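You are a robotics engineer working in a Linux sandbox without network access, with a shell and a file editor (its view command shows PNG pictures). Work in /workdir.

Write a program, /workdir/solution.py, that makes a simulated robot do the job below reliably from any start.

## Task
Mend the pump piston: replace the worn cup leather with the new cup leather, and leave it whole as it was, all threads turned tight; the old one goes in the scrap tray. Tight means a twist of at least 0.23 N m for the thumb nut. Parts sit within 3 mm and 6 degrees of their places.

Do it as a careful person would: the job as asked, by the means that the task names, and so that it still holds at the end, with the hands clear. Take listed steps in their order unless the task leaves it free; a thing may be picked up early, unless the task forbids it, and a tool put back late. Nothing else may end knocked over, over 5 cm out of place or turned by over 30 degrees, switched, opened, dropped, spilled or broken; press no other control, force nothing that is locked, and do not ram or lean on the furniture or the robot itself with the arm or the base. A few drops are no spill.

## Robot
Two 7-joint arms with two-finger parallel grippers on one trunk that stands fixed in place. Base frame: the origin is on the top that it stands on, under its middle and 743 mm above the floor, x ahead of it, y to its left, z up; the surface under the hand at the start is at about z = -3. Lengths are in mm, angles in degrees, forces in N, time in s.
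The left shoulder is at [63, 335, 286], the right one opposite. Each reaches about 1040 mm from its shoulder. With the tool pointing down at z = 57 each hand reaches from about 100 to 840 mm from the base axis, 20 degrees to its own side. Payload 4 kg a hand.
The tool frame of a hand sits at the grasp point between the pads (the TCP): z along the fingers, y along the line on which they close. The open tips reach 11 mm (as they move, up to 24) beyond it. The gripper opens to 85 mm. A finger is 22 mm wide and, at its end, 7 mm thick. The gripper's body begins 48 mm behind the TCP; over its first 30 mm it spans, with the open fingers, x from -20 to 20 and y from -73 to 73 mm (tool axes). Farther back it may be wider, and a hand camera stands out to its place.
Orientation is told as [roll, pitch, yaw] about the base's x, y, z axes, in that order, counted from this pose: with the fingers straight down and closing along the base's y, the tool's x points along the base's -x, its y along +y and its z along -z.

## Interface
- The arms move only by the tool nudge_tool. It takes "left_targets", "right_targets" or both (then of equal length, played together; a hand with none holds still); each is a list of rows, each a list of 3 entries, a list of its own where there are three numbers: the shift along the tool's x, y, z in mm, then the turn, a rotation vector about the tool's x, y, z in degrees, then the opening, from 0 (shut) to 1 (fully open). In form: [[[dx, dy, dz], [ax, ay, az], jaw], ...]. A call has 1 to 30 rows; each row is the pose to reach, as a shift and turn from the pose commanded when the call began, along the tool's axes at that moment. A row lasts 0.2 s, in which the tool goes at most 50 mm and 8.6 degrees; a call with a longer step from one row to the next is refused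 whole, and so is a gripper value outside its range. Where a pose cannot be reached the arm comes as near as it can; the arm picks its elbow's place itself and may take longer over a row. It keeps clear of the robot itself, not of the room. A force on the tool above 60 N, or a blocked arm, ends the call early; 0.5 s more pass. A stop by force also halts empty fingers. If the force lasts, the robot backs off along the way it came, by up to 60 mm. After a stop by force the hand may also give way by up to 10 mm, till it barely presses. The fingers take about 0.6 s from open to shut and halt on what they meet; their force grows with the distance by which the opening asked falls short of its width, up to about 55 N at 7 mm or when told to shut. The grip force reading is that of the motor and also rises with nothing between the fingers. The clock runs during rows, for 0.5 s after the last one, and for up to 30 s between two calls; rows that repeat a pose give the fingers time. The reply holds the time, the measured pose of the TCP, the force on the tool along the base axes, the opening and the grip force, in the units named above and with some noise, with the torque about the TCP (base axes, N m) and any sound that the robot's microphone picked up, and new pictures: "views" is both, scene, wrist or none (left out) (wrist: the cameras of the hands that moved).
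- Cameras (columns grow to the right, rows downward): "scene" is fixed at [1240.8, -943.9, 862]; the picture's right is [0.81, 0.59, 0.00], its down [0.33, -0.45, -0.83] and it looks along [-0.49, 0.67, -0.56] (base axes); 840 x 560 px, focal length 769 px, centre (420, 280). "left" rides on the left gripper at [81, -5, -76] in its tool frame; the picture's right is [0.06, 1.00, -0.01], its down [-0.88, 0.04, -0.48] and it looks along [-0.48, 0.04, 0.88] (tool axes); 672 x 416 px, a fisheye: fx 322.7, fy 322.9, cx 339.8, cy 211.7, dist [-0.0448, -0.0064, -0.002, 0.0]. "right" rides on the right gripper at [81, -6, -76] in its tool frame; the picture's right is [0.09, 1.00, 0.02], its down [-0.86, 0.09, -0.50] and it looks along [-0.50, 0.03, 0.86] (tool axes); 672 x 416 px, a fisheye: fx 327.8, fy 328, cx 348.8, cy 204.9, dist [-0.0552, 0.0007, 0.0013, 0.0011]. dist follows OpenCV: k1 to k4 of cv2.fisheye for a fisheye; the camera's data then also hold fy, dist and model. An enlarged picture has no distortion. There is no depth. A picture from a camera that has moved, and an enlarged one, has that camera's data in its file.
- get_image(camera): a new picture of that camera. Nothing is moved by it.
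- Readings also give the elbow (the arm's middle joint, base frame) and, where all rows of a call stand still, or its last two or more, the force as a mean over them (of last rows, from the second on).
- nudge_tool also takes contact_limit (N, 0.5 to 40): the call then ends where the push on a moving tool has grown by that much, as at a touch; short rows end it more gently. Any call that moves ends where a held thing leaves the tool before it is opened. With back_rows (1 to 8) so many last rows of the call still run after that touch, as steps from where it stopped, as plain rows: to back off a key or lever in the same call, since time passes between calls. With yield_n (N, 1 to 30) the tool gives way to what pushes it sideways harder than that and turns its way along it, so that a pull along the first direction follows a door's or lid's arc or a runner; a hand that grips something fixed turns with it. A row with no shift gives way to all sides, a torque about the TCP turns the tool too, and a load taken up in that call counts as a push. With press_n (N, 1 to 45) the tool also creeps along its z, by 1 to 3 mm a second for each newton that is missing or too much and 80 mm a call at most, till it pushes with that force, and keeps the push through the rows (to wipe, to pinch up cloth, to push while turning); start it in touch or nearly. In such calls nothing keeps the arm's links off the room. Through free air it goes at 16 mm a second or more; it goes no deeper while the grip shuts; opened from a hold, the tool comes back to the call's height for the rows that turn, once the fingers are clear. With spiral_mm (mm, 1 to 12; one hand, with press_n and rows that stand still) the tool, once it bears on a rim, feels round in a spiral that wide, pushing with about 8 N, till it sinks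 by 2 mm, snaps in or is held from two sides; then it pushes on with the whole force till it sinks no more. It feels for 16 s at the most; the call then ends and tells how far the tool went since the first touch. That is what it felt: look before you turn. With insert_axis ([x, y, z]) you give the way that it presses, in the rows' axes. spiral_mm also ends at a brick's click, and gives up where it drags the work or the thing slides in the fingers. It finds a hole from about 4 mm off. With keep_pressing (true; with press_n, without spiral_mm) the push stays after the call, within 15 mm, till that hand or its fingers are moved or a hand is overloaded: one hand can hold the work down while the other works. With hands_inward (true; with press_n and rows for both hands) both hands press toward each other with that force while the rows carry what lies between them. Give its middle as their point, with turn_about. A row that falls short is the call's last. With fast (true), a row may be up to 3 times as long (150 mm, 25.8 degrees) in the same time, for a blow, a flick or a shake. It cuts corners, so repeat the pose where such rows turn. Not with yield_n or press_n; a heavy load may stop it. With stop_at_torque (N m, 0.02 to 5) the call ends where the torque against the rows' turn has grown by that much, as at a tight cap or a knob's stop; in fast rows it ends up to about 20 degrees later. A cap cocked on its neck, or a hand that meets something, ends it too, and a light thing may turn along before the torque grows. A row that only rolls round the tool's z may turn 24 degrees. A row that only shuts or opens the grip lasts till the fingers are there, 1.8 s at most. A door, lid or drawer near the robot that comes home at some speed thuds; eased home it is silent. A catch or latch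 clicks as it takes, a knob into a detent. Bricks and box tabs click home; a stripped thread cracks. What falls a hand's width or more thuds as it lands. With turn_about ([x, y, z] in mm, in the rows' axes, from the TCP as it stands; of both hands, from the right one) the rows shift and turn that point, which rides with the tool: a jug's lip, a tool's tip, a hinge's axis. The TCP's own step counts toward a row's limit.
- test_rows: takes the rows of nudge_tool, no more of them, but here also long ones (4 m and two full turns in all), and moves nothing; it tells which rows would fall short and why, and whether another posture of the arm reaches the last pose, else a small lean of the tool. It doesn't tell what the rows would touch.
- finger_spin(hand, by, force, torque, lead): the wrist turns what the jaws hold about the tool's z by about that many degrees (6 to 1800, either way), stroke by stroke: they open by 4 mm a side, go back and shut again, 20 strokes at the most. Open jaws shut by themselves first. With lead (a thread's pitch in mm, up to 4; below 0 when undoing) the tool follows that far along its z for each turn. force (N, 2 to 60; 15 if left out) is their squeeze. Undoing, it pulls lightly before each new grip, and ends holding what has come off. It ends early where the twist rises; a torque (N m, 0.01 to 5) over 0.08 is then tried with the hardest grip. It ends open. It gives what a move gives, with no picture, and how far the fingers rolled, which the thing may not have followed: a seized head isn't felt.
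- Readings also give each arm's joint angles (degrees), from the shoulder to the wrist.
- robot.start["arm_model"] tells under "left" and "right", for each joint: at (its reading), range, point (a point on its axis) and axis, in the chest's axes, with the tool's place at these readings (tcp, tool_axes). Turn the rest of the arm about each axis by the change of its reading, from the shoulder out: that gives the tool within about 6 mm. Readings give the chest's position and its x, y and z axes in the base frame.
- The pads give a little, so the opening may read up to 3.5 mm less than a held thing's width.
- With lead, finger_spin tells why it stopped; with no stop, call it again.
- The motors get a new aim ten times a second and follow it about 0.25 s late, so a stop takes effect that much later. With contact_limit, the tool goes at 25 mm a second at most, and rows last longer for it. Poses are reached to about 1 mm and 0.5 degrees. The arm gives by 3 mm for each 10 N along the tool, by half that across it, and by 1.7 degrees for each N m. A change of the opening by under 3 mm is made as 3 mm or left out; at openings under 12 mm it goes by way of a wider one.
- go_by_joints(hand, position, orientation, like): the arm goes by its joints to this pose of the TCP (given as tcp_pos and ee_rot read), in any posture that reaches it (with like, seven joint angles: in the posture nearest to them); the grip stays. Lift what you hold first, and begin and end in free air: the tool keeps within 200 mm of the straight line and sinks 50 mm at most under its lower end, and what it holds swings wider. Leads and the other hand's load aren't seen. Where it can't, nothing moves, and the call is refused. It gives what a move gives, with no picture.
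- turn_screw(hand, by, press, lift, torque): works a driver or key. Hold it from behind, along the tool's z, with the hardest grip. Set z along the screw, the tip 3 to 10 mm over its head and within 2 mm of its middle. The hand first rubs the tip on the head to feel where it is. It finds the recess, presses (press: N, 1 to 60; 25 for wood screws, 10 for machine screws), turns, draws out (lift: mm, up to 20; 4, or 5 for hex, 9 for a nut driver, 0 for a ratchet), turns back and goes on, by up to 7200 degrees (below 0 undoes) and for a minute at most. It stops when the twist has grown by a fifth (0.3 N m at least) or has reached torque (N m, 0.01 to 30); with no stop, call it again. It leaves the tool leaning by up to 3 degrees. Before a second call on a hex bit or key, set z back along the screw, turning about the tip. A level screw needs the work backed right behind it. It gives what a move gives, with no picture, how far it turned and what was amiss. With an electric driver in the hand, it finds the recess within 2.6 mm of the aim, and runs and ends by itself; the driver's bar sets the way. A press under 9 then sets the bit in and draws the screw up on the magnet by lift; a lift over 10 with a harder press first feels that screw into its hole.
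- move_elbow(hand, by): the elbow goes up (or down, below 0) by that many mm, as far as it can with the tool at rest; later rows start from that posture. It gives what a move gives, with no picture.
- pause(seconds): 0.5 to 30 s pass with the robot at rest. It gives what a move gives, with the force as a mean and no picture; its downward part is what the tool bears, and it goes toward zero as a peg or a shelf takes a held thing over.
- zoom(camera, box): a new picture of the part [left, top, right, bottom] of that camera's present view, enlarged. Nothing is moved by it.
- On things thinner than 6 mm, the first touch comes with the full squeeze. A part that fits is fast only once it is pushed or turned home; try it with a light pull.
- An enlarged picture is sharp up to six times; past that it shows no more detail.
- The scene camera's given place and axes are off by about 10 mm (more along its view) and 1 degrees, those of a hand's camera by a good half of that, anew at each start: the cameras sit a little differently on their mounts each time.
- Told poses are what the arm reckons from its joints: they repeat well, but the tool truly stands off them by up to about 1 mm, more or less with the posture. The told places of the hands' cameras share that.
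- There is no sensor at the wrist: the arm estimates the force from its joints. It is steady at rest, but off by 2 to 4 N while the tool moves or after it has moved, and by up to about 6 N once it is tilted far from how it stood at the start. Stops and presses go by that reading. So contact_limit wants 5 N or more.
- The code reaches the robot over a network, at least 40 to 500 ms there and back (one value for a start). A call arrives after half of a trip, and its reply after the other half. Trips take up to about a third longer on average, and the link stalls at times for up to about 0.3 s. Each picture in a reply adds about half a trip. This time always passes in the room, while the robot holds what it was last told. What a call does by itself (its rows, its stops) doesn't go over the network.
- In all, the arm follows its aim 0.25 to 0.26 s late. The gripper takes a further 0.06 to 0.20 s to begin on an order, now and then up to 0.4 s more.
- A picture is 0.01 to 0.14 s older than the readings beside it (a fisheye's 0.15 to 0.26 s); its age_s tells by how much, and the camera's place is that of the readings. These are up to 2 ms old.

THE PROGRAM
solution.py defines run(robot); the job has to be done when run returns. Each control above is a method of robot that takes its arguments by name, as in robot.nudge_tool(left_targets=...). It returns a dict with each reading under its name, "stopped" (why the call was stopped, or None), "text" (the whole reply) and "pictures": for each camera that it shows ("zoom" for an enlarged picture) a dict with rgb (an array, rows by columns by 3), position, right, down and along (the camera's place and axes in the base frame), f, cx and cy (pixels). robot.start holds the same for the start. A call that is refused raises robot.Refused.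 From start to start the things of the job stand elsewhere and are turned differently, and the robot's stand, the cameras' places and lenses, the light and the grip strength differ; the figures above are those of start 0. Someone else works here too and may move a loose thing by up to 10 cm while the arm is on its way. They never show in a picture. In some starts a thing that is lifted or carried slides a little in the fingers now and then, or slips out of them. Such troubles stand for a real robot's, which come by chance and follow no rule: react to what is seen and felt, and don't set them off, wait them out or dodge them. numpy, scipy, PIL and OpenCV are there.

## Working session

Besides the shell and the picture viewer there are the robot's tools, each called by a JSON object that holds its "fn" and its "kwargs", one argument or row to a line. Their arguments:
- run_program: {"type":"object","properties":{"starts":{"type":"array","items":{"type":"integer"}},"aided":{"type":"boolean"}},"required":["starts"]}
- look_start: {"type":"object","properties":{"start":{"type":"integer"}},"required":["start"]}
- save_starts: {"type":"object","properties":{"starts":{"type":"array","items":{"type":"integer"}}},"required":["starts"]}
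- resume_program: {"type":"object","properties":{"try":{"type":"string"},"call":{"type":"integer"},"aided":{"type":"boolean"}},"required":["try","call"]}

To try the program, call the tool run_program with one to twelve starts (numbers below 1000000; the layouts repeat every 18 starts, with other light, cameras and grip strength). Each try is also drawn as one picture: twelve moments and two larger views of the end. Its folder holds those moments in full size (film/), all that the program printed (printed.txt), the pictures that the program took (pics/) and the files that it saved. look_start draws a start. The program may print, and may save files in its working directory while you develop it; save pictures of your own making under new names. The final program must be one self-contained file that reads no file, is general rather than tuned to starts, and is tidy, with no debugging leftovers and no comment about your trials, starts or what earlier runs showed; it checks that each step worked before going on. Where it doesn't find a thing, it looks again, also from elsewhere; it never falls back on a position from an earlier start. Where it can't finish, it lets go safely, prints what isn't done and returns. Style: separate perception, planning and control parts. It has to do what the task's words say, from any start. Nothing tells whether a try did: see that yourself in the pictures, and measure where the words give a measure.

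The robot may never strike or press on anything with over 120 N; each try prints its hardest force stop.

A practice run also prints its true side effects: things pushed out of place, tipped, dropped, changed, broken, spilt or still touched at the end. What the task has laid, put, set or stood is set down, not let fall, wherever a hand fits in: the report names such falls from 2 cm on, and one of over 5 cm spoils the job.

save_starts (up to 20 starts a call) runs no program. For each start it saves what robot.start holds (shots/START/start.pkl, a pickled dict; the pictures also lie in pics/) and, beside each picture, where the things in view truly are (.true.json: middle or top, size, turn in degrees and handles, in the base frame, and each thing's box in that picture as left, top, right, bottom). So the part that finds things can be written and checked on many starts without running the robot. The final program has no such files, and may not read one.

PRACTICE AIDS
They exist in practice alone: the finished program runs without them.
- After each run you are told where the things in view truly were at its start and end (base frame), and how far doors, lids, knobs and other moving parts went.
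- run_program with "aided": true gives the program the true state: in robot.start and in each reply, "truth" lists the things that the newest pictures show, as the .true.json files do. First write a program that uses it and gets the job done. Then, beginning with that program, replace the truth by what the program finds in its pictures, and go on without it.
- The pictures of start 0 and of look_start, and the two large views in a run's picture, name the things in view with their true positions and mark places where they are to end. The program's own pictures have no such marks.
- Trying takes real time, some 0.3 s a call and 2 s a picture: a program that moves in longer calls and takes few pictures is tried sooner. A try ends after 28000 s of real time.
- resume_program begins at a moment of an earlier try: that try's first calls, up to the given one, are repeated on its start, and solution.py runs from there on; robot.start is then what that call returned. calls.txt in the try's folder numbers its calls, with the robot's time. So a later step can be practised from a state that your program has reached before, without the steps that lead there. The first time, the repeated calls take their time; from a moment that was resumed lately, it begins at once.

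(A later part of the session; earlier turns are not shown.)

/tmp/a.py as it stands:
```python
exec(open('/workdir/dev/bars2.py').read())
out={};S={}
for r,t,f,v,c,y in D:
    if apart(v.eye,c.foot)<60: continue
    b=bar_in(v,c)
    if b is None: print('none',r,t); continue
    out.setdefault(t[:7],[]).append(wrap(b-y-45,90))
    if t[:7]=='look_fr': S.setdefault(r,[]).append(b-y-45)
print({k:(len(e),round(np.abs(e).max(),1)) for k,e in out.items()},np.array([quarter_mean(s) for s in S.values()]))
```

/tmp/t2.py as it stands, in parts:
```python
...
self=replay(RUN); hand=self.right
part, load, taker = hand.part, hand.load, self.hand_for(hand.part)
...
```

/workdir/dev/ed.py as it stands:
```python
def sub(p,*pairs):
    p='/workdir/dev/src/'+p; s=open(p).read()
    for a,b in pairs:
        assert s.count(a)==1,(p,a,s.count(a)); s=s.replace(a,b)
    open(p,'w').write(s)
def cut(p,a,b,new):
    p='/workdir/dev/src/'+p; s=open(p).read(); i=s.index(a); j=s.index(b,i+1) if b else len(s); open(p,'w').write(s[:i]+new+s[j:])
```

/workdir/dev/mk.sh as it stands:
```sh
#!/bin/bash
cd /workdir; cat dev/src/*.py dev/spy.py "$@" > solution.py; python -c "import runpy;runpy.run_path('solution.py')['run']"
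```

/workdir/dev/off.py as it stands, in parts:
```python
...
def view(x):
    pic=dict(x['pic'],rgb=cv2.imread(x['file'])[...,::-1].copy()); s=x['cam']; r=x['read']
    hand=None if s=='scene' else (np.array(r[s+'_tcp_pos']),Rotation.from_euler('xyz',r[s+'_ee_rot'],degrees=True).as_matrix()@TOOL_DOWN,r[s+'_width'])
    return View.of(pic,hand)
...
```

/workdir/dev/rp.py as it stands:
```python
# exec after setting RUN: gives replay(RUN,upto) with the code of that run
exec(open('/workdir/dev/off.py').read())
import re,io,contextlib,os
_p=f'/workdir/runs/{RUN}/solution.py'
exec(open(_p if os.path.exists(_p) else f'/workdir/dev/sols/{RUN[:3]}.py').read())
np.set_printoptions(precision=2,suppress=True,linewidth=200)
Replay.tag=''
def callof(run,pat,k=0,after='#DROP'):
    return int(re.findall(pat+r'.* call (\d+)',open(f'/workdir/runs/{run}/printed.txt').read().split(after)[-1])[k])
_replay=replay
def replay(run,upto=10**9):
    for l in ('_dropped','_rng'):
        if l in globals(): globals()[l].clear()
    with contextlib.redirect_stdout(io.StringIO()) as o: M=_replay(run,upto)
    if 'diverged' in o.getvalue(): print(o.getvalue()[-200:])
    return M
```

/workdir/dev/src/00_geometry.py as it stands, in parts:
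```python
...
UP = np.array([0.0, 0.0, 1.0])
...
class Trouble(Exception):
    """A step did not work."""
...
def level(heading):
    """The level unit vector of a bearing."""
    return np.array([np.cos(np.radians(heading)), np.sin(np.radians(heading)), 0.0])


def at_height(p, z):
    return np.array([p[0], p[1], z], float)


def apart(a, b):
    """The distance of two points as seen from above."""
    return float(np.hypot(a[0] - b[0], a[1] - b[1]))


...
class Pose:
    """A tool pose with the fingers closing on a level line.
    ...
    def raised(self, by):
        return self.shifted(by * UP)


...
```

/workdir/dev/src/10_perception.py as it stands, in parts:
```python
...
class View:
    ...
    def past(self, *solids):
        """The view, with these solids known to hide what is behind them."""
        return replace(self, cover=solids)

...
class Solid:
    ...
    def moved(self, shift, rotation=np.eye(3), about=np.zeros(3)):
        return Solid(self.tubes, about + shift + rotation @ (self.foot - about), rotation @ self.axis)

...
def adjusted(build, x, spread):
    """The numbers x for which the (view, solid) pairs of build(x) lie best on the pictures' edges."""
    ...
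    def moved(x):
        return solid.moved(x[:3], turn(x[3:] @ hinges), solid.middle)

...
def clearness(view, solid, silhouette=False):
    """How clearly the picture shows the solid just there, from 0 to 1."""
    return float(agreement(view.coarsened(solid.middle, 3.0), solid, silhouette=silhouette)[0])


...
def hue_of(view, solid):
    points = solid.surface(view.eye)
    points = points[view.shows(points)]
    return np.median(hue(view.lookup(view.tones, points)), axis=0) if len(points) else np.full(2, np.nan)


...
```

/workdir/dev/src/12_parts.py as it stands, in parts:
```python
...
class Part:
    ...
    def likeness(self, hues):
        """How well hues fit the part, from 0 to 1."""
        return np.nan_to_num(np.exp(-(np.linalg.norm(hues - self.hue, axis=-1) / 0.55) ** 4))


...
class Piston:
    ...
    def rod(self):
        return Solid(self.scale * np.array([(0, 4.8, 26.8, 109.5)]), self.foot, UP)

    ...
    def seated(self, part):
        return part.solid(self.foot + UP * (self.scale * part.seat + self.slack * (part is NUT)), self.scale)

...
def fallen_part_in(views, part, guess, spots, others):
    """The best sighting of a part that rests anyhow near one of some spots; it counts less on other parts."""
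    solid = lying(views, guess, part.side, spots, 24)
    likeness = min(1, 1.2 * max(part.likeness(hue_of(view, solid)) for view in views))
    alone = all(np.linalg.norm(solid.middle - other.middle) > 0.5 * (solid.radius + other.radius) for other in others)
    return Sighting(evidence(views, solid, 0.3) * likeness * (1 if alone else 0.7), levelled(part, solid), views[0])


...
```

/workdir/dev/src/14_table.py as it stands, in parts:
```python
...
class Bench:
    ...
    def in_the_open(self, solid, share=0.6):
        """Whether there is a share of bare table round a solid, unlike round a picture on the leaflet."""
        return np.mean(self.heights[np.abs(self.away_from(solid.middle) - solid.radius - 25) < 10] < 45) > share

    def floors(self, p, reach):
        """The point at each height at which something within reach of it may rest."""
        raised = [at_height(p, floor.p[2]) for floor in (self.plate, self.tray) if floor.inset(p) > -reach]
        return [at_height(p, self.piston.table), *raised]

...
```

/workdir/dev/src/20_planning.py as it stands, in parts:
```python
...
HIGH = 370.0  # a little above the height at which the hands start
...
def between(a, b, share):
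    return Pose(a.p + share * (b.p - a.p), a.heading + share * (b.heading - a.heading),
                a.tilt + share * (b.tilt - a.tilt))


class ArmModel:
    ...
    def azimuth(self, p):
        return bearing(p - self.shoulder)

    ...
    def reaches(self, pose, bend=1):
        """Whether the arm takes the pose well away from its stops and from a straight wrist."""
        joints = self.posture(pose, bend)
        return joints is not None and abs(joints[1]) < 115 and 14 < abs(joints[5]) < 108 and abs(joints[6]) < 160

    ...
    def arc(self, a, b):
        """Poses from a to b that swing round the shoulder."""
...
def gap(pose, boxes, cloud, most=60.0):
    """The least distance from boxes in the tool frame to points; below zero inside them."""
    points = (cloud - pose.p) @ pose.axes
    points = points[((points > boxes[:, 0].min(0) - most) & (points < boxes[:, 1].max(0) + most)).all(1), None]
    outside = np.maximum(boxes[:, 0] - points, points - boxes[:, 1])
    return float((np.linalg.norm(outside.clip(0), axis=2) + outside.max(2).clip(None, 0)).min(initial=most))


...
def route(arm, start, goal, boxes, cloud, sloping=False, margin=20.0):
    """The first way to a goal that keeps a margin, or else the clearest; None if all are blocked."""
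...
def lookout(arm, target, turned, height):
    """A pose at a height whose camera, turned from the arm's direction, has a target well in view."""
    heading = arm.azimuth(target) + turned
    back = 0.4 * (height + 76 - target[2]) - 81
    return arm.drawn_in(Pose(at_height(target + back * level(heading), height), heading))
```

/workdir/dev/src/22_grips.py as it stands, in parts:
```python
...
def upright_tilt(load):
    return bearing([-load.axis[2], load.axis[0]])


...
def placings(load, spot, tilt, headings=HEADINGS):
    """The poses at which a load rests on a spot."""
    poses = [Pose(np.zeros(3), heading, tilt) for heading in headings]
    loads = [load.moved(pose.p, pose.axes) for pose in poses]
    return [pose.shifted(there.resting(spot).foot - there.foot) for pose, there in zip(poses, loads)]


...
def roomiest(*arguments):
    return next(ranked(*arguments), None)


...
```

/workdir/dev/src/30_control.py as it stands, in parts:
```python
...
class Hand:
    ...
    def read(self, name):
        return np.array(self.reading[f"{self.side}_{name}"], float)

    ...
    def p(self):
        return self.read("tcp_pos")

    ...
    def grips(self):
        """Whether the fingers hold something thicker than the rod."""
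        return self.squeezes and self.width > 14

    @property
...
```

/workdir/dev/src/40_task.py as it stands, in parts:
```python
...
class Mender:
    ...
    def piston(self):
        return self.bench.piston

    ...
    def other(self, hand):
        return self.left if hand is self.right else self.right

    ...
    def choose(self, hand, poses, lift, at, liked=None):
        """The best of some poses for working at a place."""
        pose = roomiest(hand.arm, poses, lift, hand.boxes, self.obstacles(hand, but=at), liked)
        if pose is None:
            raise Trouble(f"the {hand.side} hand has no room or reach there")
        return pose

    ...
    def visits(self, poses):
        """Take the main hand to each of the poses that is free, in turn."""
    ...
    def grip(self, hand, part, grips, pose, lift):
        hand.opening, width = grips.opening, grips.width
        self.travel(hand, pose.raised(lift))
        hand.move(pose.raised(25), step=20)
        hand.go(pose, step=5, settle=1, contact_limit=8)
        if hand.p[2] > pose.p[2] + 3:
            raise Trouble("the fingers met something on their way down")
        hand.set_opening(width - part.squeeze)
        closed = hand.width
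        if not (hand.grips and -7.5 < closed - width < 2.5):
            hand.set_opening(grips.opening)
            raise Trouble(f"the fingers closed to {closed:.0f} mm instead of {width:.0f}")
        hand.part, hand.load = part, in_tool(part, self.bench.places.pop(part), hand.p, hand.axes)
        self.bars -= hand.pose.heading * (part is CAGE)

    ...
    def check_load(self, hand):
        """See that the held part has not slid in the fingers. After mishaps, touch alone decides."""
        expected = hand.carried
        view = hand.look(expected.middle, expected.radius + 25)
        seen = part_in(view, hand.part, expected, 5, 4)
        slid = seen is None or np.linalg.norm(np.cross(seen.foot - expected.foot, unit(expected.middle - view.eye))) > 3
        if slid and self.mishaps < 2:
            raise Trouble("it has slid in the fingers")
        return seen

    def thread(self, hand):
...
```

```bash
cd /workdir && sed -i "s#p='/workdir/dev/src/'+p;#p='/workdir/dev/src/'+p.removesuffix('.py')+'.py';#" dev/ed.py && python /tmp/e.py && python /tmp/a.py; cat dev/src/20_planning.py; cat dev/noway.py
```

```text
{'look_fr': (90, np.float64(4.0)), 'check_l': (15, np.float64(2.3)), 'seen_on': (16, np.float64(2.0)), 'look_at': (16, np.float64(2.7))} [ 0.69 -0.6  -1.07  0.31 -0.29 -1.02 -1.59  0.56 -1.11 -0.59  0.2   0.3  -1.5   1.02 -1.18 -0.86 -0.24  0.48 -0.91  0.9  -0.6  -0.4  -0.08  0.13 -1.12 -0.72 -0.71 -0.56 -0.91  1.19]
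# ======================================================================================
# Planning
# ======================================================================================

HIGH = 370.0  # a little above the height at which the hands start


def subdivided(path, step, turn_step=7.5):
    """The poses along a path, without its first, at most a step apart."""
    poses = []
    for a, b in zip(path, path[1:]):
        swing = np.hypot(b.heading - a.heading, b.tilt - a.tilt)
        count = int(max(np.linalg.norm(b.p - a.p) / step, swing / turn_step)) + 1
        poses += [between(a, b, (k + 1) / count) for k in range(count)]
    return poses


def between(a, b, share):
    return Pose(a.p + share * (b.p - a.p), a.heading + share * (b.heading - a.heading),
                a.tilt + share * (b.tilt - a.tilt))


class ArmModel:
    """What an arm reaches with its elbow up, and where its links are then."""

    def __init__(self, start, side):
        model = start["arm_model"][side]
        chest, chest_axes = np.array(start["chest position"]), np.array(start["chest axes"])
        points = chest + np.array(model["point"]) @ chest_axes
        self.shoulder = at_height(points[0], points[1][2])
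        self.upper = np.linalg.norm(points[3] - points[1])
        self.fore = np.linalg.norm(points[5] - points[3])
        self.hand = np.linalg.norm(chest + np.array(model["tcp"]) @ chest_axes - points[5])
        self.sense = float(np.sign(model["axis"][0][2]))

    def azimuth(self, p):
        return bearing(p - self.shoulder)

    def unwound(self, pose, joints=None):
        """The pose with its heading counted so that turning to it keeps off the wrist's stop."""
        middle = self.azimuth(pose.p)
        if joints is not None:
            middle += self.sense * (joints[6] + joints[4] * np.cos(np.radians(joints[5])))
        return replace(pose, heading=middle + wrap(pose.heading - middle))

    def links(self, pose):
        """The places of the elbow and the wrist, or None out of reach."""
        wrist = pose.p - self.hand * pose.axes[:, 2]
        span = np.linalg.norm(wrist - self.shoulder)
        if not 270 < span < self.upper + self.fore - 8 or apart(wrist, self.shoulder) < 150:
            return None
        way = (wrist - self.shoulder) / span
        along = (self.upper ** 2 - self.fore ** 2 + span ** 2) / (2 * span)
        rise = unit(UP - way * way[2]) * np.sqrt(self.upper ** 2 - along ** 2)
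        return self.shoulder + along * way + rise, wrist

    def posture(self, pose, bend=1):
        """The seven joint angles at a pose, with the wrist bent one way (1) or the other (-1)."""
        links = self.links(pose)
        if links is None:
            return None
        elbow, wrist = links
        azimuth = self.azimuth(wrist)
        upper, fore, side = unit(elbow - self.shoulder), unit(wrist - elbow), level(azimuth + 90)
        x, y, z = pose.axes.T
        under = np.cross(side, fore)
        roll = bearing([bend * z @ under, -bend * z @ side])
        bent = np.cos(np.radians(roll)) * under - np.sin(np.radians(roll)) * side
        hinge = np.cross(fore, bent)
        return np.array([self.sense * azimuth, bearing([upper[2], upper @ level(azimuth)]), 0.0,
                         angle_between(upper, fore), self.sense * roll, bearing([z @ fore, z @ bent]),
                         self.sense * bearing([-y @ hinge, x @ hinge])])

    def reaches(self, pose, bend=1):
        """Whether the arm takes the pose well away from its stops and from a straight wrist."""
        joints = self.posture(pose, bend)
        return joints is not None and abs(joints[1]) < 115 and 14 < abs(joints[5]) < 108 and abs(joints[6]) < 160

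    def follows(self, poses):
        """Whether the arm gets through the poses with no jump of its wrist."""
        postures = [self.posture(pose) for pose in poses]
        if any(joints is None or abs(joints[5]) < 8 or abs(joints[6]) > 170 for joints in postures):
            return False
        return np.abs(np.diff(postures, axis=0)[:, 6]).max(initial=0) < 90

    def drawn_in(self, pose):
        """The pose, moved toward or away from the shoulder as little as it takes to reach it."""
        outward = level(self.azimuth(pose.p))
        moved = (pose.shifted(by * outward) for by in sorted(range(-400, 201, 10), key=abs))
        return next((pose for pose in moved if self.reaches(pose)), pose)

    def arc(self, a, b):
        """Poses from a to b that swing round the shoulder."""
        first, last = self.azimuth(a.p), self.azimuth(b.p)
        poses = []
        for share in np.linspace(0, 1, len(subdivided([a, b], 25.0, 15.0)) + 1):
            radius = (1 - share) * apart(a.p, self.shoulder) + share * apart(b.p, self.shoulder)
            pose = between(a, b, share)
            poses.append(replace(pose, p=at_height(self.shoulder + radius * level(first + share * (last - first)), pose.p[2])))
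        return poses

    @property
    def rest(self):
        """A pose high up on the arm's own side."""
        azimuth = 0.0 if self.shoulder[1] > 0 else -15.0
        return Pose(at_height(self.shoulder + 450 * level(azimuth), HIGH), azimuth)


def column(p, radius, low, high):
    """Points on an upright cylinder's wall and top."""
    rings = [(radius, z) for z in np.arange(high, low, -15)] + [(r, high) for r in np.arange(0.1, radius, 10)]
    return np.array([at_height(p, z) + r * level(angle) for r, z in rings
                     for angle in np.linspace(0, 360, int(r) + 2)])


def cloud_of(solid):
    """Points on the outside of a solid."""
    first, second = across(solid.axis)
    points = np.vstack([column(np.zeros(3), outer, low - 1, high) for _, outer, low, high in solid.tubes])
    return solid.foot + points @ np.array([first, second, solid.axis])


def robot_cloud(arms):
    """Points on the mast and on the arms' pedestals."""
    return np.vstack([column(np.zeros(3), 30, 0, 700), column(np.zeros(3), 48, 0, 110)]
                     + [column(arm.shoulder, 65, 0, arm.shoulder[2] + 60) for arm in arms])


def hand_boxes(opening, load=None):
    """The hand and its wrist, and a load given in the tool frame, as boxes."""
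    boxes = [finger_boxes(opening), BODY_BOXES]
    if load is not None:
        points = cloud_of(load)
        boxes.append([(points.min(0), points.max(0))])
    return np.vstack(boxes)


def gap(pose, boxes, cloud, most=60.0):
    """The least distance from boxes in the tool frame to points; below zero inside them."""
    points = (cloud - pose.p) @ pose.axes
    points = points[((points > boxes[:, 0].min(0) - most) & (points < boxes[:, 1].max(0) + most)).all(1), None]
    outside = np.maximum(boxes[:, 0] - points, points - boxes[:, 1])
    return float((np.linalg.norm(outside.clip(0), axis=2) + outside.max(2).clip(None, 0)).min(initial=most))


def ways(arm, start, goal, sloping):
    """Ways up, over and down to a goal, the more direct first; sloping ones keep as low as they can."""
    lower, upper = sorted((start, goal), key=lambda end: end.p[2])
    low, high = min(lower.p[2], HIGH), min(upper.p[2], HIGH)
    for z in [*np.arange(high, HIGH + 25, 25), *np.arange(high - 40, low, -40)]:
        tops = [replace(end, p=at_height(end.p, z)) for end in (start, goal)]
        over = arm.arc(*tops)
        for level_part in (55, 95) if sloping and z == high else ():
            yield [pose.raised(-np.clip(2 * (apart(pose.p, upper.p) - level_part), 0, z - low)) for pose in over]
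        yield over
        if max(abs(start.tilt), abs(goal.tilt)) > 5:
            upright = arm.arc(*(replace(top, tilt=0) for top in tops))
            yield [tops[0], *upright, tops[1]]
            yield upright


def route(arm, start, goal, boxes, cloud, sloping=False, margin=20.0):
    """The first way to a goal that keeps a margin, or else the clearest; None if all are blocked."""
    wanted = min(margin, *(room - 0.25 * abs(room) for room in (gap(start, boxes, cloud), gap(goal, boxes, cloud))))
    clearest, best = min(wanted, 0), None
    low = min(start.p[2], goal.p[2]) + 30
    for way in ways(arm, start, goal, sloping):
        way = [pose if pose.p[2] < low and arm.links(pose) else arm.drawn_in(pose)
               for pose in subdivided([start, *way, goal], 30.0, 15.0)]
        room = min(gap(pose, boxes, cloud, margin) for pose in way) if arm.follows(way) else -np.inf
        if room > clearest:
            clearest, best = room, [start, *way, goal]
        if room >= wanted:
            break
    return best


def lookout(arm, target, turned, height):
    """A pose at a height whose camera, turned from the arm's direction, has a target well in view."""
    heading = arm.azimuth(target) + turned
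    back = 0.4 * (height + 76 - target[2]) - 81
    return arm.drawn_in(Pose(at_height(target + back * level(heading), height), heading))


import sys; RUN=sys.argv[1]
exec(open('dev/rp.py').read())
f=Mender.way_to; bad=[]
def way_to(self,hand,goal):
    r=f(self,hand,goal)
    if r is None and f(self,hand,hand.arm.rest) is None: bad.append(hand); raise End()
    return r
Mender.way_to=way_to
M=replay(RUN); hand=bad[0]; arm=hand.arm; start=arm.unwound(hand.pose,hand.joints); goal=arm.rest; boxes=hand.boxes; cloud=M.obstacles(hand)
print(RUN,M.robot.n,start,hand.joints,gap(start,boxes,cloud),arm.posture(start))
for way in list(ways(arm,start,goal,False))[:3]:
    way = [arm.drawn_in(pose) if pose.p[2] > min(start.p[2], goal.p[2]) + 30 else pose for pose in subdivided([start, *way, goal], 30.0, 15.0)]
    print(arm.follows(way),[int(gap(p,boxes,cloud,20)) for p in way][:16],[None if arm.posture(p) is None else tuple(np.int32(arm.posture(p)[5:]).tolist()) for p in way][:14]); k=np.argmin([gap(p,boxes,cloud,20) for p in way]); print([gap(way[k],boxes,c) for c in (M.body,M.other(hand).cloud,bench_cloud(M.bench))])
```

```bash
cd /workdir && timeout 500 python dev/noway.py 025_start31 2>&1 | cut -c1-600; cat dev/src/22_grips.py; grep -n "left hand out of reach.*other arm" runs/025_start31/printed.txt | cut -c1-60
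```

```text
025_start31 359 Pose(p=array([ 144.2 , -170.94,  154.21]), heading=np.float64(-80.40367542378405), tilt=-3.5932344819263496e-05) [78.  35.2 -3.9 86.8  2.9 58.1 -2.4] 21.479076098061668 [80.47 35.    0.   87.01 -0.   57.99 -0.06]
True [17, 11, 6, 4, 1, 0, 0, -5, 0, 6, 20, 20, 20, 20, 20, 20] [(62, 0), (66, 0), (70, 0), (74, 0), (79, 0), (83, 0), (88, 0), (93, 0), (93, 0), (93, 0), (93, 0), (92, 0), (92, 0), (92, 0)]
[60.0, -5.888128250508741, 60.0]
True [17, 8, 6, 2, 0, 0, 4, 15, 20, 20, 20, 20, 20, 20, 20, 20] [(62, 0), (66, 0), (71, 0), (76, 0), (81, 0), (86, 0), (86, 0), (86, 0), (85, 0), (85, 0), (85, 0), (85, 0), (85, 0), (84, 0)]
[60.0, -0.25832314602484985, 60.0]
True [17, 11, 6, 3, 1, 8, 20, 20, 20, 20, 20, 20, 20, 20, 20, 20] [(62, 0), (66, 0), (70, 0), (75, 0), (79, 0), (79, 0), (79, 0), (78, 0), (78, 0), (78, 0), (78, 0), (78, 0), (77, 0), (77, 0)]
[60.0, 60.0, -3.3907960344932633]
def hand_cloud(pose, opening):
    """Points all through a hand."""
    points = [list(itertools.product(*(np.linspace(a, b, int((b - a) / 16) + 2) for a, b in box.T)))
              for box in hand_boxes(opening)]
    return pose.p + np.vstack(points) @ pose.axes.T


def limb_cloud(*joints):
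    """Points round the links between an arm's joints."""
    links = [Solid(np.array([(0, 55, -40, np.linalg.norm(b - a) + 40)]), a, unit(b - a))
             for a, b in zip(joints, joints[1:])]
    return np.vstack([cloud_of(link)[::3] for link in links])


def resting_cloud(arm):
    return np.vstack([hand_cloud(arm.rest, FULL_OPENING), limb_cloud(arm.shoulder, *arm.links(arm.rest))])


def clutter_cloud(bench, past_edge=True):
    """Points on the skin of the bench's heights, with or without those past the table's edge."""
    heights = bench.heights
    if not past_edge:
        hull = cv2.convexHull(np.argwhere(heights.T == 0))
        heights = heights * cv2.fillConvexPoly(np.zeros(heights.shape), hull, 1)
    lowest = ndimage.minimum_filter(heights, 3)
    return np.vstack([(bench.grid + (heights - depth)[..., None] * UP)[(heights > depth) & (heights - depth >= lowest)]
                      for depth in np.arange(0, TALLEST, 15)])


def oblong_cloud(oblong):
    """Points on a plate's top or a tray's rim."""
    points = level_grid(oblong.p, 120, 4.0)
    inset = oblong.inset(points)
    return points[(inset > 0) & (inset < (6 if oblong.rim else np.inf))] + oblong.rim * UP


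def bench_cloud(bench, but=np.full(3, 1e6), past_edge=True):
    """Points on all that stands on the table, but for what stands at one place."""
    solids = [bench.piston.stand, bench.piston.rod, *bench.places.values()]
    clouds = [cloud_of(solid) for solid in solids if apart(solid.middle, but) > 8]
    clouds += [oblong_cloud(oblong) for oblong in (bench.plate, bench.jaws, bench.tray)
               if oblong and oblong.inset(but) < 1.5 * oblong.rim]
    return np.vstack([clutter_cloud(bench, past_edge), *clouds])


HEADINGS = np.arange(-180.0, 180.0, 10.0)
TILTS = -42.0, 58.0  # between these the hand keeps off the table


def gripping(part, solid, scale, heading, tilt):
    """The pose at which the fingertips pinch an upright part."""
    pose = Pose(solid.at(scale * part.pinch), heading, tilt)
    return pose.shifted(pose.axes @ [tilt / 8, 0, 5 - tip_reach(scale * part.width)])


def gripping_fallen(solid, heading, tilt):
    """The pose at which the fingertips pinch a fallen part across its widest ring."""
    _, radius, low, high = max(solid.tubes, key=lambda tube: (tube[1], tube[3]))
    pinch, aside = solid.at((low + high) / 2), tilt / 8 * (abs(solid.axis[2]) > 0.8)
    corner = 5 * np.cos(np.radians(tilt)) + (11 - abs(aside)) * abs(np.sin(np.radians(tilt)))
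    pose = Pose(at_height(pinch, max(pinch[2], solid.lowest + corner + 2)), heading, tilt)
    return pose.shifted(pose.axes @ [aside, 0, 5 - tip_reach(2 * radius)])


@dataclass(frozen=True)
class Grips:
    """Poses for gripping a part, how wide it is there, and how far the fingers open for it."""
    poses: list
    width: float
    opening: float


def upright_grips(part, solid, scale, tilt):
    poses = [gripping(part, solid, scale, heading, tilt) for heading in HEADINGS]
    return Grips(poses, scale * part.width, scale * part.width + part.spread)


def grip_choices(part, solid, scale):
    """Groups of grips for a part, the most useful first.

    A fallen part is righted by tilting the hand about the line on which its fingers close, from
    upside down by way of its side. The later groups only serve to carry a part to a better place;
    the last takes it by its faces, for when it has rolled up against something.
    """
    if solid.lean < 1:
        return [upright_grips(part, solid, scale, tilt) for tilt in (part.tilt, 20, 40 - part.tilt, -25, 55)]
    toward, width = bearing(solid.axis), 2 * solid.radius
    swing = solid.lean - part.side * (solid.lean > part.side + 12)
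    senses = HEADINGS if solid.lean > 179 else (0, 180) if part.either_way and solid.lean > 80 else (0,)
    groups = []
    for spare in 0, 18 * (solid.lean <= part.side + 12):
        ahead = np.clip(TILTS[1] - 8 - swing + spare, TILTS[0], 0)
        back = np.clip(TILTS[0] + 2 + swing - spare, 0, TILTS[1])
        groups.append([(toward + sense + turned, tilt) for sense in senses for turned, tilt in ((0, ahead), (180, back))])
    for askew, tilts in itertools.product((0.1, 0.45), ((0, -20, 25), (-40, 50))):
        headings = [heading for heading in toward + HEADINGS if abs(solid.axis @ level(heading + 90)) < askew]
        groups.append(itertools.product(headings, tilts))
    choices = [Grips([gripping_fallen(solid, *grip) for grip in group], width, width + 16) for group in groups]
    if abs(solid.axis[2]) < 0.55:
        poses = [Pose(solid.middle + aside * level(toward + 90), toward + turned, tilt)
                 for aside, turned, tilt in itertools.product((0, -8, 8), (-90, 90), (0, -20, 25, 45))]
        choices.append(Grips([pose.shifted((3 - tip_reach(solid.height)) * pose.axes[:, 2]) for pose in poses],
                             solid.height, solid.height + 24))
    return choices


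def in_tool(part, solid, p, axes):
    """A gripped part in the tool frame; the fingers centre it and turn it square."""
    load = solid.moved(-p, axes.T, p)
    axis = unit(load.axis * ([0, 1, 0] if abs(load.axis[1]) > 0.7 else [1, 0, 1]))
    square = replace(load, axis=-axis if part.either_way and axis[2] > 0 else axis)
    return square.moved(load.middle * [1, 0, 1] - square.middle)


def upright_tilt(load):
    return bearing([-load.axis[2], load.axis[0]])


def is_ready(part, load, scale):
    """Whether a part is held as it has to be for its final place."""
    pose = gripping(part, part.solid(np.zeros(3), scale), scale, 0, part.tilt)
    return abs(upright_tilt(load) - part.tilt) < 4 and np.linalg.norm(pose.p + pose.axes @ load.foot) < 4


def resting_tilt(part, load):
    """The tilt at which to set a load down: upright if that can be, else on its side or upside down."""
    for lean, spare in ((0, 22), (part.side, 8), (-part.side, 8), (180, 22)):
        tilt = wrap(upright_tilt(load) + lean)
        if abs(np.clip(tilt, *TILTS) - tilt) <= spare:
            return float(np.clip(tilt, *TILTS))
    return float(np.clip(upright_tilt(load), *TILTS))


def placings(load, spot, tilt, headings=HEADINGS):
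    """The poses at which a load rests on a spot."""
    poses = [Pose(np.zeros(3), heading, tilt) for heading in headings]
    loads = [load.moved(pose.p, pose.axes) for pose in poses]
    return [pose.shifted(there.resting(spot).foot - there.foot) for pose, there in zip(poses, loads)]


def settled(solid):
    """A solid as it stands once it has dropped flat onto the face that it nearly lies on."""
    if abs(solid.axis[2]) < 0.9:
        return solid
    return replace(solid, axis=np.sign(solid.axis[2]) * UP).resting(at_height(solid.middle, solid.lowest))


def ranked(arm, poses, lift, boxes, cloud, liked=None):
    """The poses that the arm can come down to by a lift, by room, an easy wrist and a liked heading."""
    merits = []
    for pose in poses:
        descent = [pose.raised(share * lift) for share in (1, 0.5, 0)]
        if all(map(arm.reaches, descent)):
            room = min(gap(there, boxes, cloud, 25.0) for there in descent)
            roll, bend, spin = np.abs(arm.posture(pose)[4:])
            cost = 0.03 * (roll + spin) + 0.3 * max(0, 38 - bend) + 0.1 * max(0, spin - 120)
            if liked is not None:
                cost += 0.12 * abs(wrap(pose.heading - liked, 180))
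            if room > 2:
                merits.append((room - cost, pose))
    for _, pose in sorted(merits, key=lambda one: -one[0]):
        if route(arm, arm.rest, arm.unwound(pose.raised(lift)), boxes, cloud):
            yield pose


def roomiest(*arguments):
    return next(ranked(*arguments), None)


def close_lookouts(target, least):
    """Groups of poses whose camera sees a target aslant from some height on, the nearest first."""
    groups = [[Pose(target + height * UP + (height / 2 - 40) * level(heading), heading) for heading in HEADINGS]
              for height in (least, 145, 240, 340)]
    return groups + [[Pose(target + 145 * UP, heading, 40) for heading in HEADINGS]]


def parking_spots(bench, solid, cloud, near):
    """Places on the table for a part, the best first: with room all round, and near a point."""
    spots = np.array([bench.piston.foot + radius * level(angle) for radius in range(90, 250, 12) for angle in HEADINGS])
    room = KDTree(cloud[cloud[:, 2] < bench.piston.table + 120, :2]).query(spots[:, :2])[0] - solid.radius
    merit = np.minimum(room, 48 + 0.6 * solid.height) - 0.12 * np.linalg.norm((spots - near)[:, :2], axis=1)
    return spots[best_apart(spots, (room > 15) * (merit + 100), 80, 30)]


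@dataclass(frozen=True, eq=False)
class Parting:
    """How two hands part the follower from the worn leather that clings to it.

    The puller takes the follower from above and lifts both. The holder, with its wrist bent
    backward, comes down its way and in from the side, holds the leather back, and lowers it.
    """
    LIFT = 30.0
    pull: Pose
    way: list
    hold: Pose
    lowered: Pose

    def room(self, cloud):
        poses = subdivided([*self.way, self.hold, self.lowered, self.way[-1]], 30.0)
        return min(gap(pose, hand_boxes(FULL_OPENING), cloud, 25.0) for pose in poses)


def holding(piston, lift, heading, tilt, back=12.0):
    """The pose for gripping the lifted leather from the side."""
    pose = Pose(piston.seated(WORN).at(piston.scale * WORN.pinch + lift), heading, tilt)
    return pose.shifted(-back * pose.axes[:, 2])


def planned_parting(holder, puller, piston, cloud):
    """The parting with most room that both arms reach."""
    plans = []
    for turned, askew in itertools.product(range(25, 101, 5), (-45, 45)):
        heading = holder.azimuth(piston.foot) + turned
        ready = holding(piston, Parting.LIFT, heading, 80, back=70)
        plan = Parting(gripping(FOLLOWER, piston.seated(FOLLOWER), piston.scale, heading + askew, 0),
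                       [Pose(at_height(ready.p - 55 * level(heading), 300), heading, 75), ready.raised(90), ready],
                       holding(piston, Parting.LIFT, heading, 80), holding(piston, 10, heading, 72))
        if (all(holder.reaches(pose, -1) for pose in [*plan.way, plan.hold, plan.lowered])
                and puller.reaches(plan.pull) and puller.reaches(plan.pull.raised(100))):
            plans.append((plan.room(cloud) - 0.1 * abs(turned - 55) - 0.02 * abs(puller.posture(plan.pull)[6]), plan))
    if not plans:
        raise Trouble("the two hands do not both reach the piston")
    return max(plans, key=lambda one: one[0])[1]


445:  nudge_ 998.7 1238 l [144.2, -171.0, 353.0] [-0.2, 0.0,
```

```bash
cd /workdir && cat > /tmp/e.py <<'EOF'
exec(open('dev/ed.py').read())
sub('20_planning',('''        yield over
        if max(''','''        yield over
        if z < high:
            yield arm.arc(*(end.raised(max(z - end.p[2], 0)) for end in (start, goal)))
        if max('''))
sub('30_control',('''        """Whether the fingers hold something thicker than the rod."""
        return self.squeezes and self.width > 14
''','''        """Whether the fingers hold something, and not just the rod or each other."""
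        by_faces = self.load is not None and abs(self.load.axis[1]) > 0.7
        return self.squeezes and self.width > (2 if by_faces else 14)
'''))
sub('40_task',('if not (hand.grips and -7.5','if not (hand.squeezes and -7.5'))
EOF
python /tmp/e.py; cat > /tmp/a.py <<'EOF'
import sys; sys.argv=['','025_start31']
import io,contextlib
with contextlib.redirect_stdout(io.StringIO()): exec(open('dev/noway.py').read())
exec(open('dev/src/20_planning.py').read())
w=route(arm,start,goal,boxes,cloud); print(w and [int(gap(p,boxes,cloud,20)) for p in w], w and [int(p.p[2]) for p in w])
EOF
timeout 500 python /tmp/a.py; cat dev/drop.py; cat dev/src/00_geometry.py
```

```text
[20, 17, 11, 6, 3, 1, 7, 20, 20, 20, 20, 20, 20, 20, 20, 20, 20, 20, 19, 14, 16, 19, 20, 20, 20, 20, 20, 20, 20, 20, 20, 20, 20, 20] [154, 181, 208, 235, 262, 290, 293, 296, 299, 302, 305, 308, 311, 314, 317, 320, 323, 326, 330, 333, 336, 339, 342, 345, 348, 351, 354, 357, 360, 363, 366, 370, 370, 370]


# Development harness: lets parts fall on purpose, so that the recovery can be tested.
_travel=Mender.travel; _dropped=[]; _rng=[]
def _dtravel(self,hand,goal):
    if not _rng: _rng.append(np.random.default_rng(int(abs(self.robot.start['right_tcp_pos'][0])*10+self.robot.start['pictures']['scene']['f']*100)+SEED))
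    g=_rng[0]; part=hand.part
    if part and not self.mishaps and len(_dropped)<DROPS and max(goal.p[2],hand.p[2])>110 and g.random()<CHANCE.get(part.name,.25):
        _dropped.append(part); top=goal if goal.p[2]>hand.p[2] else hand.pose; low=hand.pose if top is goal else goal
        way=level(bearing(low.p-top.p)); P=top.shifted(way*g.uniform(0,110))
        _travel(self,hand,P)
        for _ in range(20):
            Q=replace(P.raised(g.uniform(10,50)),tilt=g.uniform(-50,64))
            if hand.arm.reaches(Q) and hand.arm.follows(subdivided([P,Q],30)) and gap(Q,hand.boxes,self.obstacles(hand))>10: hand.move(P.raised(Q.p[2]-P.p[2]),Q); break
        print('#DROP',part.name,'%.0f'%apart(hand.p,self.piston.foot),'lean %.0f'%hand.carried.lean); hand.set_opening(80); hand.go(hand.pose.raised(15),replace(hand.pose.raised(15),tilt=P.tilt)); hand.set_opening(0); hand.check_hold()
    _travel(self,hand,goal)
Mender.travel=_dtravel
SEED,DROPS,CHANCE=1,4,{'thumb nut':.4,'valve cage':.3,'brass follower':.4,'new cup leather':.8,'worn cup leather':.5}
MOST_MISHAPS=4
"""Mend the pump piston: take the stack off its rod, swap the cup leather, build it up again.

The file has five parts: geometry, perception, planning, control and the job itself.
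Lengths are in mm, angles in degrees, forces in N, all in the robot's base frame.
"""
import itertools
from dataclasses import dataclass, replace
from functools import cached_property

import cv2
import numpy as np
from scipy import ndimage
from scipy.optimize import least_squares
from scipy.spatial import KDTree
from scipy.spatial.transform import Rotation

# ======================================================================================
# Geometry
# ======================================================================================

UP = np.array([0.0, 0.0, 1.0])
FULL_OPENING = 85.0


class Trouble(Exception):
    """A step did not work."""


def unit(v):
    return v / (np.linalg.norm(v, axis=-1, keepdims=True) + 1e-12)


def wrap(angle, period=360.0):
    return (angle + period / 2) % period - period / 2


def bearing(v):
    return float(np.degrees(np.arctan2(v[1], v[0])))


def level(heading):
    """The level unit vector of a bearing."""
    return np.array([np.cos(np.radians(heading)), np.sin(np.radians(heading)), 0.0])


def at_height(p, z):
    return np.array([p[0], p[1], z], float)


def apart(a, b):
    """The distance of two points as seen from above."""
    return float(np.hypot(a[0] - b[0], a[1] - b[1]))


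def angle_between(a, b):
    return float(np.degrees(np.arccos(np.clip(unit(a) @ unit(b), -1, 1))))


def turn(vector):
    return Rotation.from_rotvec(vector, degrees=True).as_matrix()


def turn_vector(matrix):
    return Rotation.from_matrix(matrix).as_rotvec(degrees=True)


def across(axis):
    """Two unit vectors at right angles to an axis and to each other."""
    first = unit(np.cross(np.eye(3)[np.argmin(np.abs(axis))], axis))
    return first, np.cross(axis, first)


@dataclass(frozen=True, eq=False)
class Pose:
    """A tool pose with the fingers closing on a level line.

    The hand's camera lies toward heading; tilt swings the fingertips from straight down
    toward heading.
    """
    p: np.ndarray
    heading: float
    tilt: float = 0.0

    @cached_property
    def axes(self):
        ahead, t = level(self.heading), np.radians(self.tilt)
        x, z = np.cos(t) * ahead + np.sin(t) * UP, np.sin(t) * ahead - np.cos(t) * UP
        return np.column_stack([x, level(self.heading - 90), z])

    @staticmethod
    def of(p, axes):
        return Pose(p, bearing(axes[:, 1]) + 90, bearing([-axes[2, 2], axes[2, 0]]))

    def shifted(self, by):
        return replace(self, p=self.p + by)

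    def raised(self, by):
        return self.shifted(by * UP)


def tip_reach(opening):
    """How far the fingertips stand beyond the TCP; they swing on links of 57 mm."""
    return float(np.sqrt(57.15 ** 2 - (opening / 2 - 5.4) ** 2) - 32.9)


def finger_boxes(opening):
    """The fingers and the palm as boxes (low corner, high corner) in the tool frame."""
    half, tip = opening / 2, tip_reach(opening)
    finger = [((-11, half, tip - 38), (11, half + 7, tip)),
              ((-8, half + 7, tip - 38), (8, half + 13, tip - 6)),
              ((-14, half + 1, tip - 54), (14, half + 32, tip - 37)),
              ((-14, min(half, 20), -84), (14, 62 + half / 4, tip - 54))]
    mirrored = [((a[0], -b[1], a[2]), (b[0], -a[1], b[2])) for a, b in finger]
    return np.array(finger + mirrored + [((-20, -42, -90), (20, 42, -48))], float)


BODY_BOXES = np.array([((-40, -40, -260), (40, 40, -88)), ((38, -16, -110), (95, 16, -70)),
                       ((-58, -20, -112), (-35, 20, -70)), ((35, -48, -152), (82, 48, -126)),
                       ((-48, -48, -355), (48, 48, -260))], float)
```

```bash
cd /workdir && cat > /tmp/e.py <<'EOF'
exec(open('dev/ed.py').read())
sub('40_task',('''            raise Trouble("it has slid in the fingers")
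        return seen
''','''            raise Trouble("it has slid in the fingers")
'''))
EOF
python /tmp/e.py; cat dev/src/*.py > /tmp/all.py; awk 'length>120{print FILENAME":"FNR": "length" "$0}' dev/src/*.py; python -m pyflakes /tmp/all.py 2>&1 | head; python - <<'EOF'
import ast,re,collections
s=open('/tmp/all.py').read(); t=ast.parse(s)
names=collections.Counter(re.findall(r'\w+',s))
for n in ast.walk(t):
    if isinstance(n,(ast.FunctionDef,ast.ClassDef)) and names[n.name]<2: print('unused',n.name)
    if isinstance(n,ast.FunctionDef):
        src=ast.get_source_segment(s,n); c=collections.Counter(re.findall(r'\w+',src))
        for a in n.args.args:
            if c[a.arg]<2 and a.arg!='self': print('unused arg',n.name,a.arg)
        for m in ast.walk(n):
            if isinstance(m,ast.Name) and isinstance(m.ctx,ast.Store) and c[m.id]<2 and m.id!='_': print('unused var',n.name,m.id)
    if isinstance(n,ast.Name) and n.id.isupper() and names[n.id]<2: print('unused',n.id)
EOF
```

```text
dev/src/10_perception.py:237: 123     return moved(adjusted(lambda x: [(view, moved(x)) for view in views], np.zeros(5), np.array([8, 8, rise, lean, lean])))
dev/src/10_perception.py:247: 122     return float(np.mean([(1 - share) * clearness(view, solid, True) + share * clearness(view, solid) for view in views]))
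dev/src/12_parts.py:176: 121         return [(view.past(piston.rod), nut) for view in views] + [(view.past(nut, piston.rod), under) for view in views]
dev/src/14_table.py:15: 124     points = np.array([piston.foot + radius * level(angle) for radius in range(100, 300, 10) for angle in range(0, 360, 4)])
dev/src/14_table.py:146: 122         found = [(score * part.likeness(hue_of(view, solid)), solid) for score, solid in found if self.in_the_open(solid)]
dev/src/20_planning.py:99: 127             poses.append(replace(pose, p=at_height(self.shoulder + radius * level(first + share * (last - first)), pose.p[2])))
dev/src/22_grips.py:94: 122         groups.append([(toward + sense + turned, tilt) for sense in senses for turned, tilt in ((0, ahead), (180, back))])
dev/src/40_task.py:128: 121         able = [hand for hand in self.hands if hand.arm.reaches(Pose(guess.foot + 40 * UP, hand.arm.azimuth(guess.foot)))
dev/src/40_task.py:131: 129         for pose in self.visits(lookout(self.main.arm, guess.foot, turned, HIGH) for turned in (-135, -45, 45, 135, 90, 0, -90)):
dev/src/40_task.py:205: 124         return fallen_part_in([first, *views], part, guess, self.bench.floors(guess.middle, 30), self.bench.places.values())
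dev/src/40_task.py:216: 123             pose = next(filter(None, (roomiest(hand.arm, poses, 30, hand.boxes, cloud, liked) for poses in options)), None)
dev/src/40_task.py:408: 125         pose = self.choose(hand, placings(hand.load, seated.foot, upright_tilt(hand.load), headings), drop + 15, seated.foot)
python3.13: No module named pyflakes
```

```bash
cd /workdir && cat > /tmp/e.py <<'EOF'
exec(open('dev/ed.py').read())
sub('10_perception',('''    return moved(adjusted(lambda x: [(view, moved(x)) for view in views], np.zeros(5), np.array([8, 8, rise, lean, lean])))
''','''    spread = np.array([8, 8, rise, lean, lean])
    return moved(adjusted(lambda x: [(view, moved(x)) for view in views], np.zeros(5), spread))
'''),('''    return float(np.mean([(1 - share) * clearness(view, solid, True) + share * clearness(view, solid) for view in views]))
''','''    return np.mean([(1 - share) * clearness(view, solid, True) + share * clearness(view, solid) for view in views])
'''))
sub('12_parts',('''        return [(view.past(piston.rod), nut) for view in views] + [(view.past(nut, piston.rod), under) for view in views]
''','''        return ([(view.past(piston.rod), nut) for view in views]
                + [(view.past(nut, piston.rod), under) for view in views])
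'''))
sub('14_table',('''    points = np.array([piston.foot + radius * level(angle) for radius in range(100, 300, 10) for angle in range(0, 360, 4)])
''','''    points = piston.foot + [radius * level(angle) for radius in range(100, 300, 10) for angle in range(0, 360, 4)]
'''),('''        found = [(score * part.likeness(hue_of(view, solid)), solid) for score, solid in found if self.in_the_open(solid)]
''','''        found = [(score * part.likeness(hue_of(view, solid)), solid) for score, solid in found
                 if self.in_the_open(solid)]
'''))
sub('20_planning',('''            pose = between(a, b, share)
            poses.append(replace(pose, p=at_height(self.shoulder + radius * level(first + share * (last - first)), pose.p[2])))
''','''            pose, outward = between(a, b, share), level(first + share * (last - first))
            poses.append(replace(pose, p=at_height(self.shoulder + radius * outward, pose.p[2])))
'''))
sub('22_grips',('''        groups.append([(toward + sense + turned, tilt) for sense in senses for turned, tilt in ((0, ahead), (180, back))])
''','''        groups.append([(toward + sense + turned, tilt)
                       for sense in senses for turned, tilt in ((0, ahead), (180, back))])
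'''))
sub('40_task',('''        able = [hand for hand in self.hands if hand.arm.reaches(Pose(guess.foot + 40 * UP, hand.arm.azimuth(guess.foot)))
                and apart(guess.foot, hand.arm.shoulder) > 280]
''','''        able = [hand for hand in self.hands if apart(guess.foot, hand.arm.shoulder) > 280
                and hand.arm.reaches(Pose(guess.foot + 40 * UP, hand.arm.azimuth(guess.foot)))]
'''),('''        for pose in self.visits(lookout(self.main.arm, guess.foot, turned, HIGH) for turned in (-135, -45, 45, 135, 90, 0, -90)):
''','''        poses = [lookout(self.main.arm, guess.foot, turned, HIGH) for turned in (-135, -45, 45, 135, 90, 0, -90)]
        for pose in self.visits(poses):
'''),('''        return fallen_part_in([first, *views], part, guess, self.bench.floors(guess.middle, 30), self.bench.places.values())
''','''        floors = self.bench.floors(guess.middle, 30)
        return fallen_part_in([first, *views], part, guess, floors, self.bench.places.values())
'''),('''            pose = next(filter(None, (roomiest(hand.arm, poses, 30, hand.boxes, cloud, liked) for poses in options)), None)
''','''            free = (roomiest(hand.arm, poses, 30, hand.boxes, cloud, liked) for poses in options)
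            pose = next(filter(None, free), None)
'''),('''        pose = self.choose(hand, placings(hand.load, seated.foot, upright_tilt(hand.load), headings), drop + 15, seated.foot)
''','''        poses = placings(hand.load, seated.foot, upright_tilt(hand.load), headings)
        pose = self.choose(hand, poses, drop + 15, seated.foot)
'''))
EOF
python /tmp/e.py && dev/mk.sh dev/log.py && echo built
```

```text
built
```

```bash
cd /workdir && cat dev/src/*.py > solution.py && python -c "import runpy;runpy.run_path('solution.py')['run']" && tail -5 solution.py && grep -n -c "" solution.py
```

```text
                print(f"The hands are not at rest: {trouble}.")


def run(robot):
    Mender(robot).mend()
1955
```

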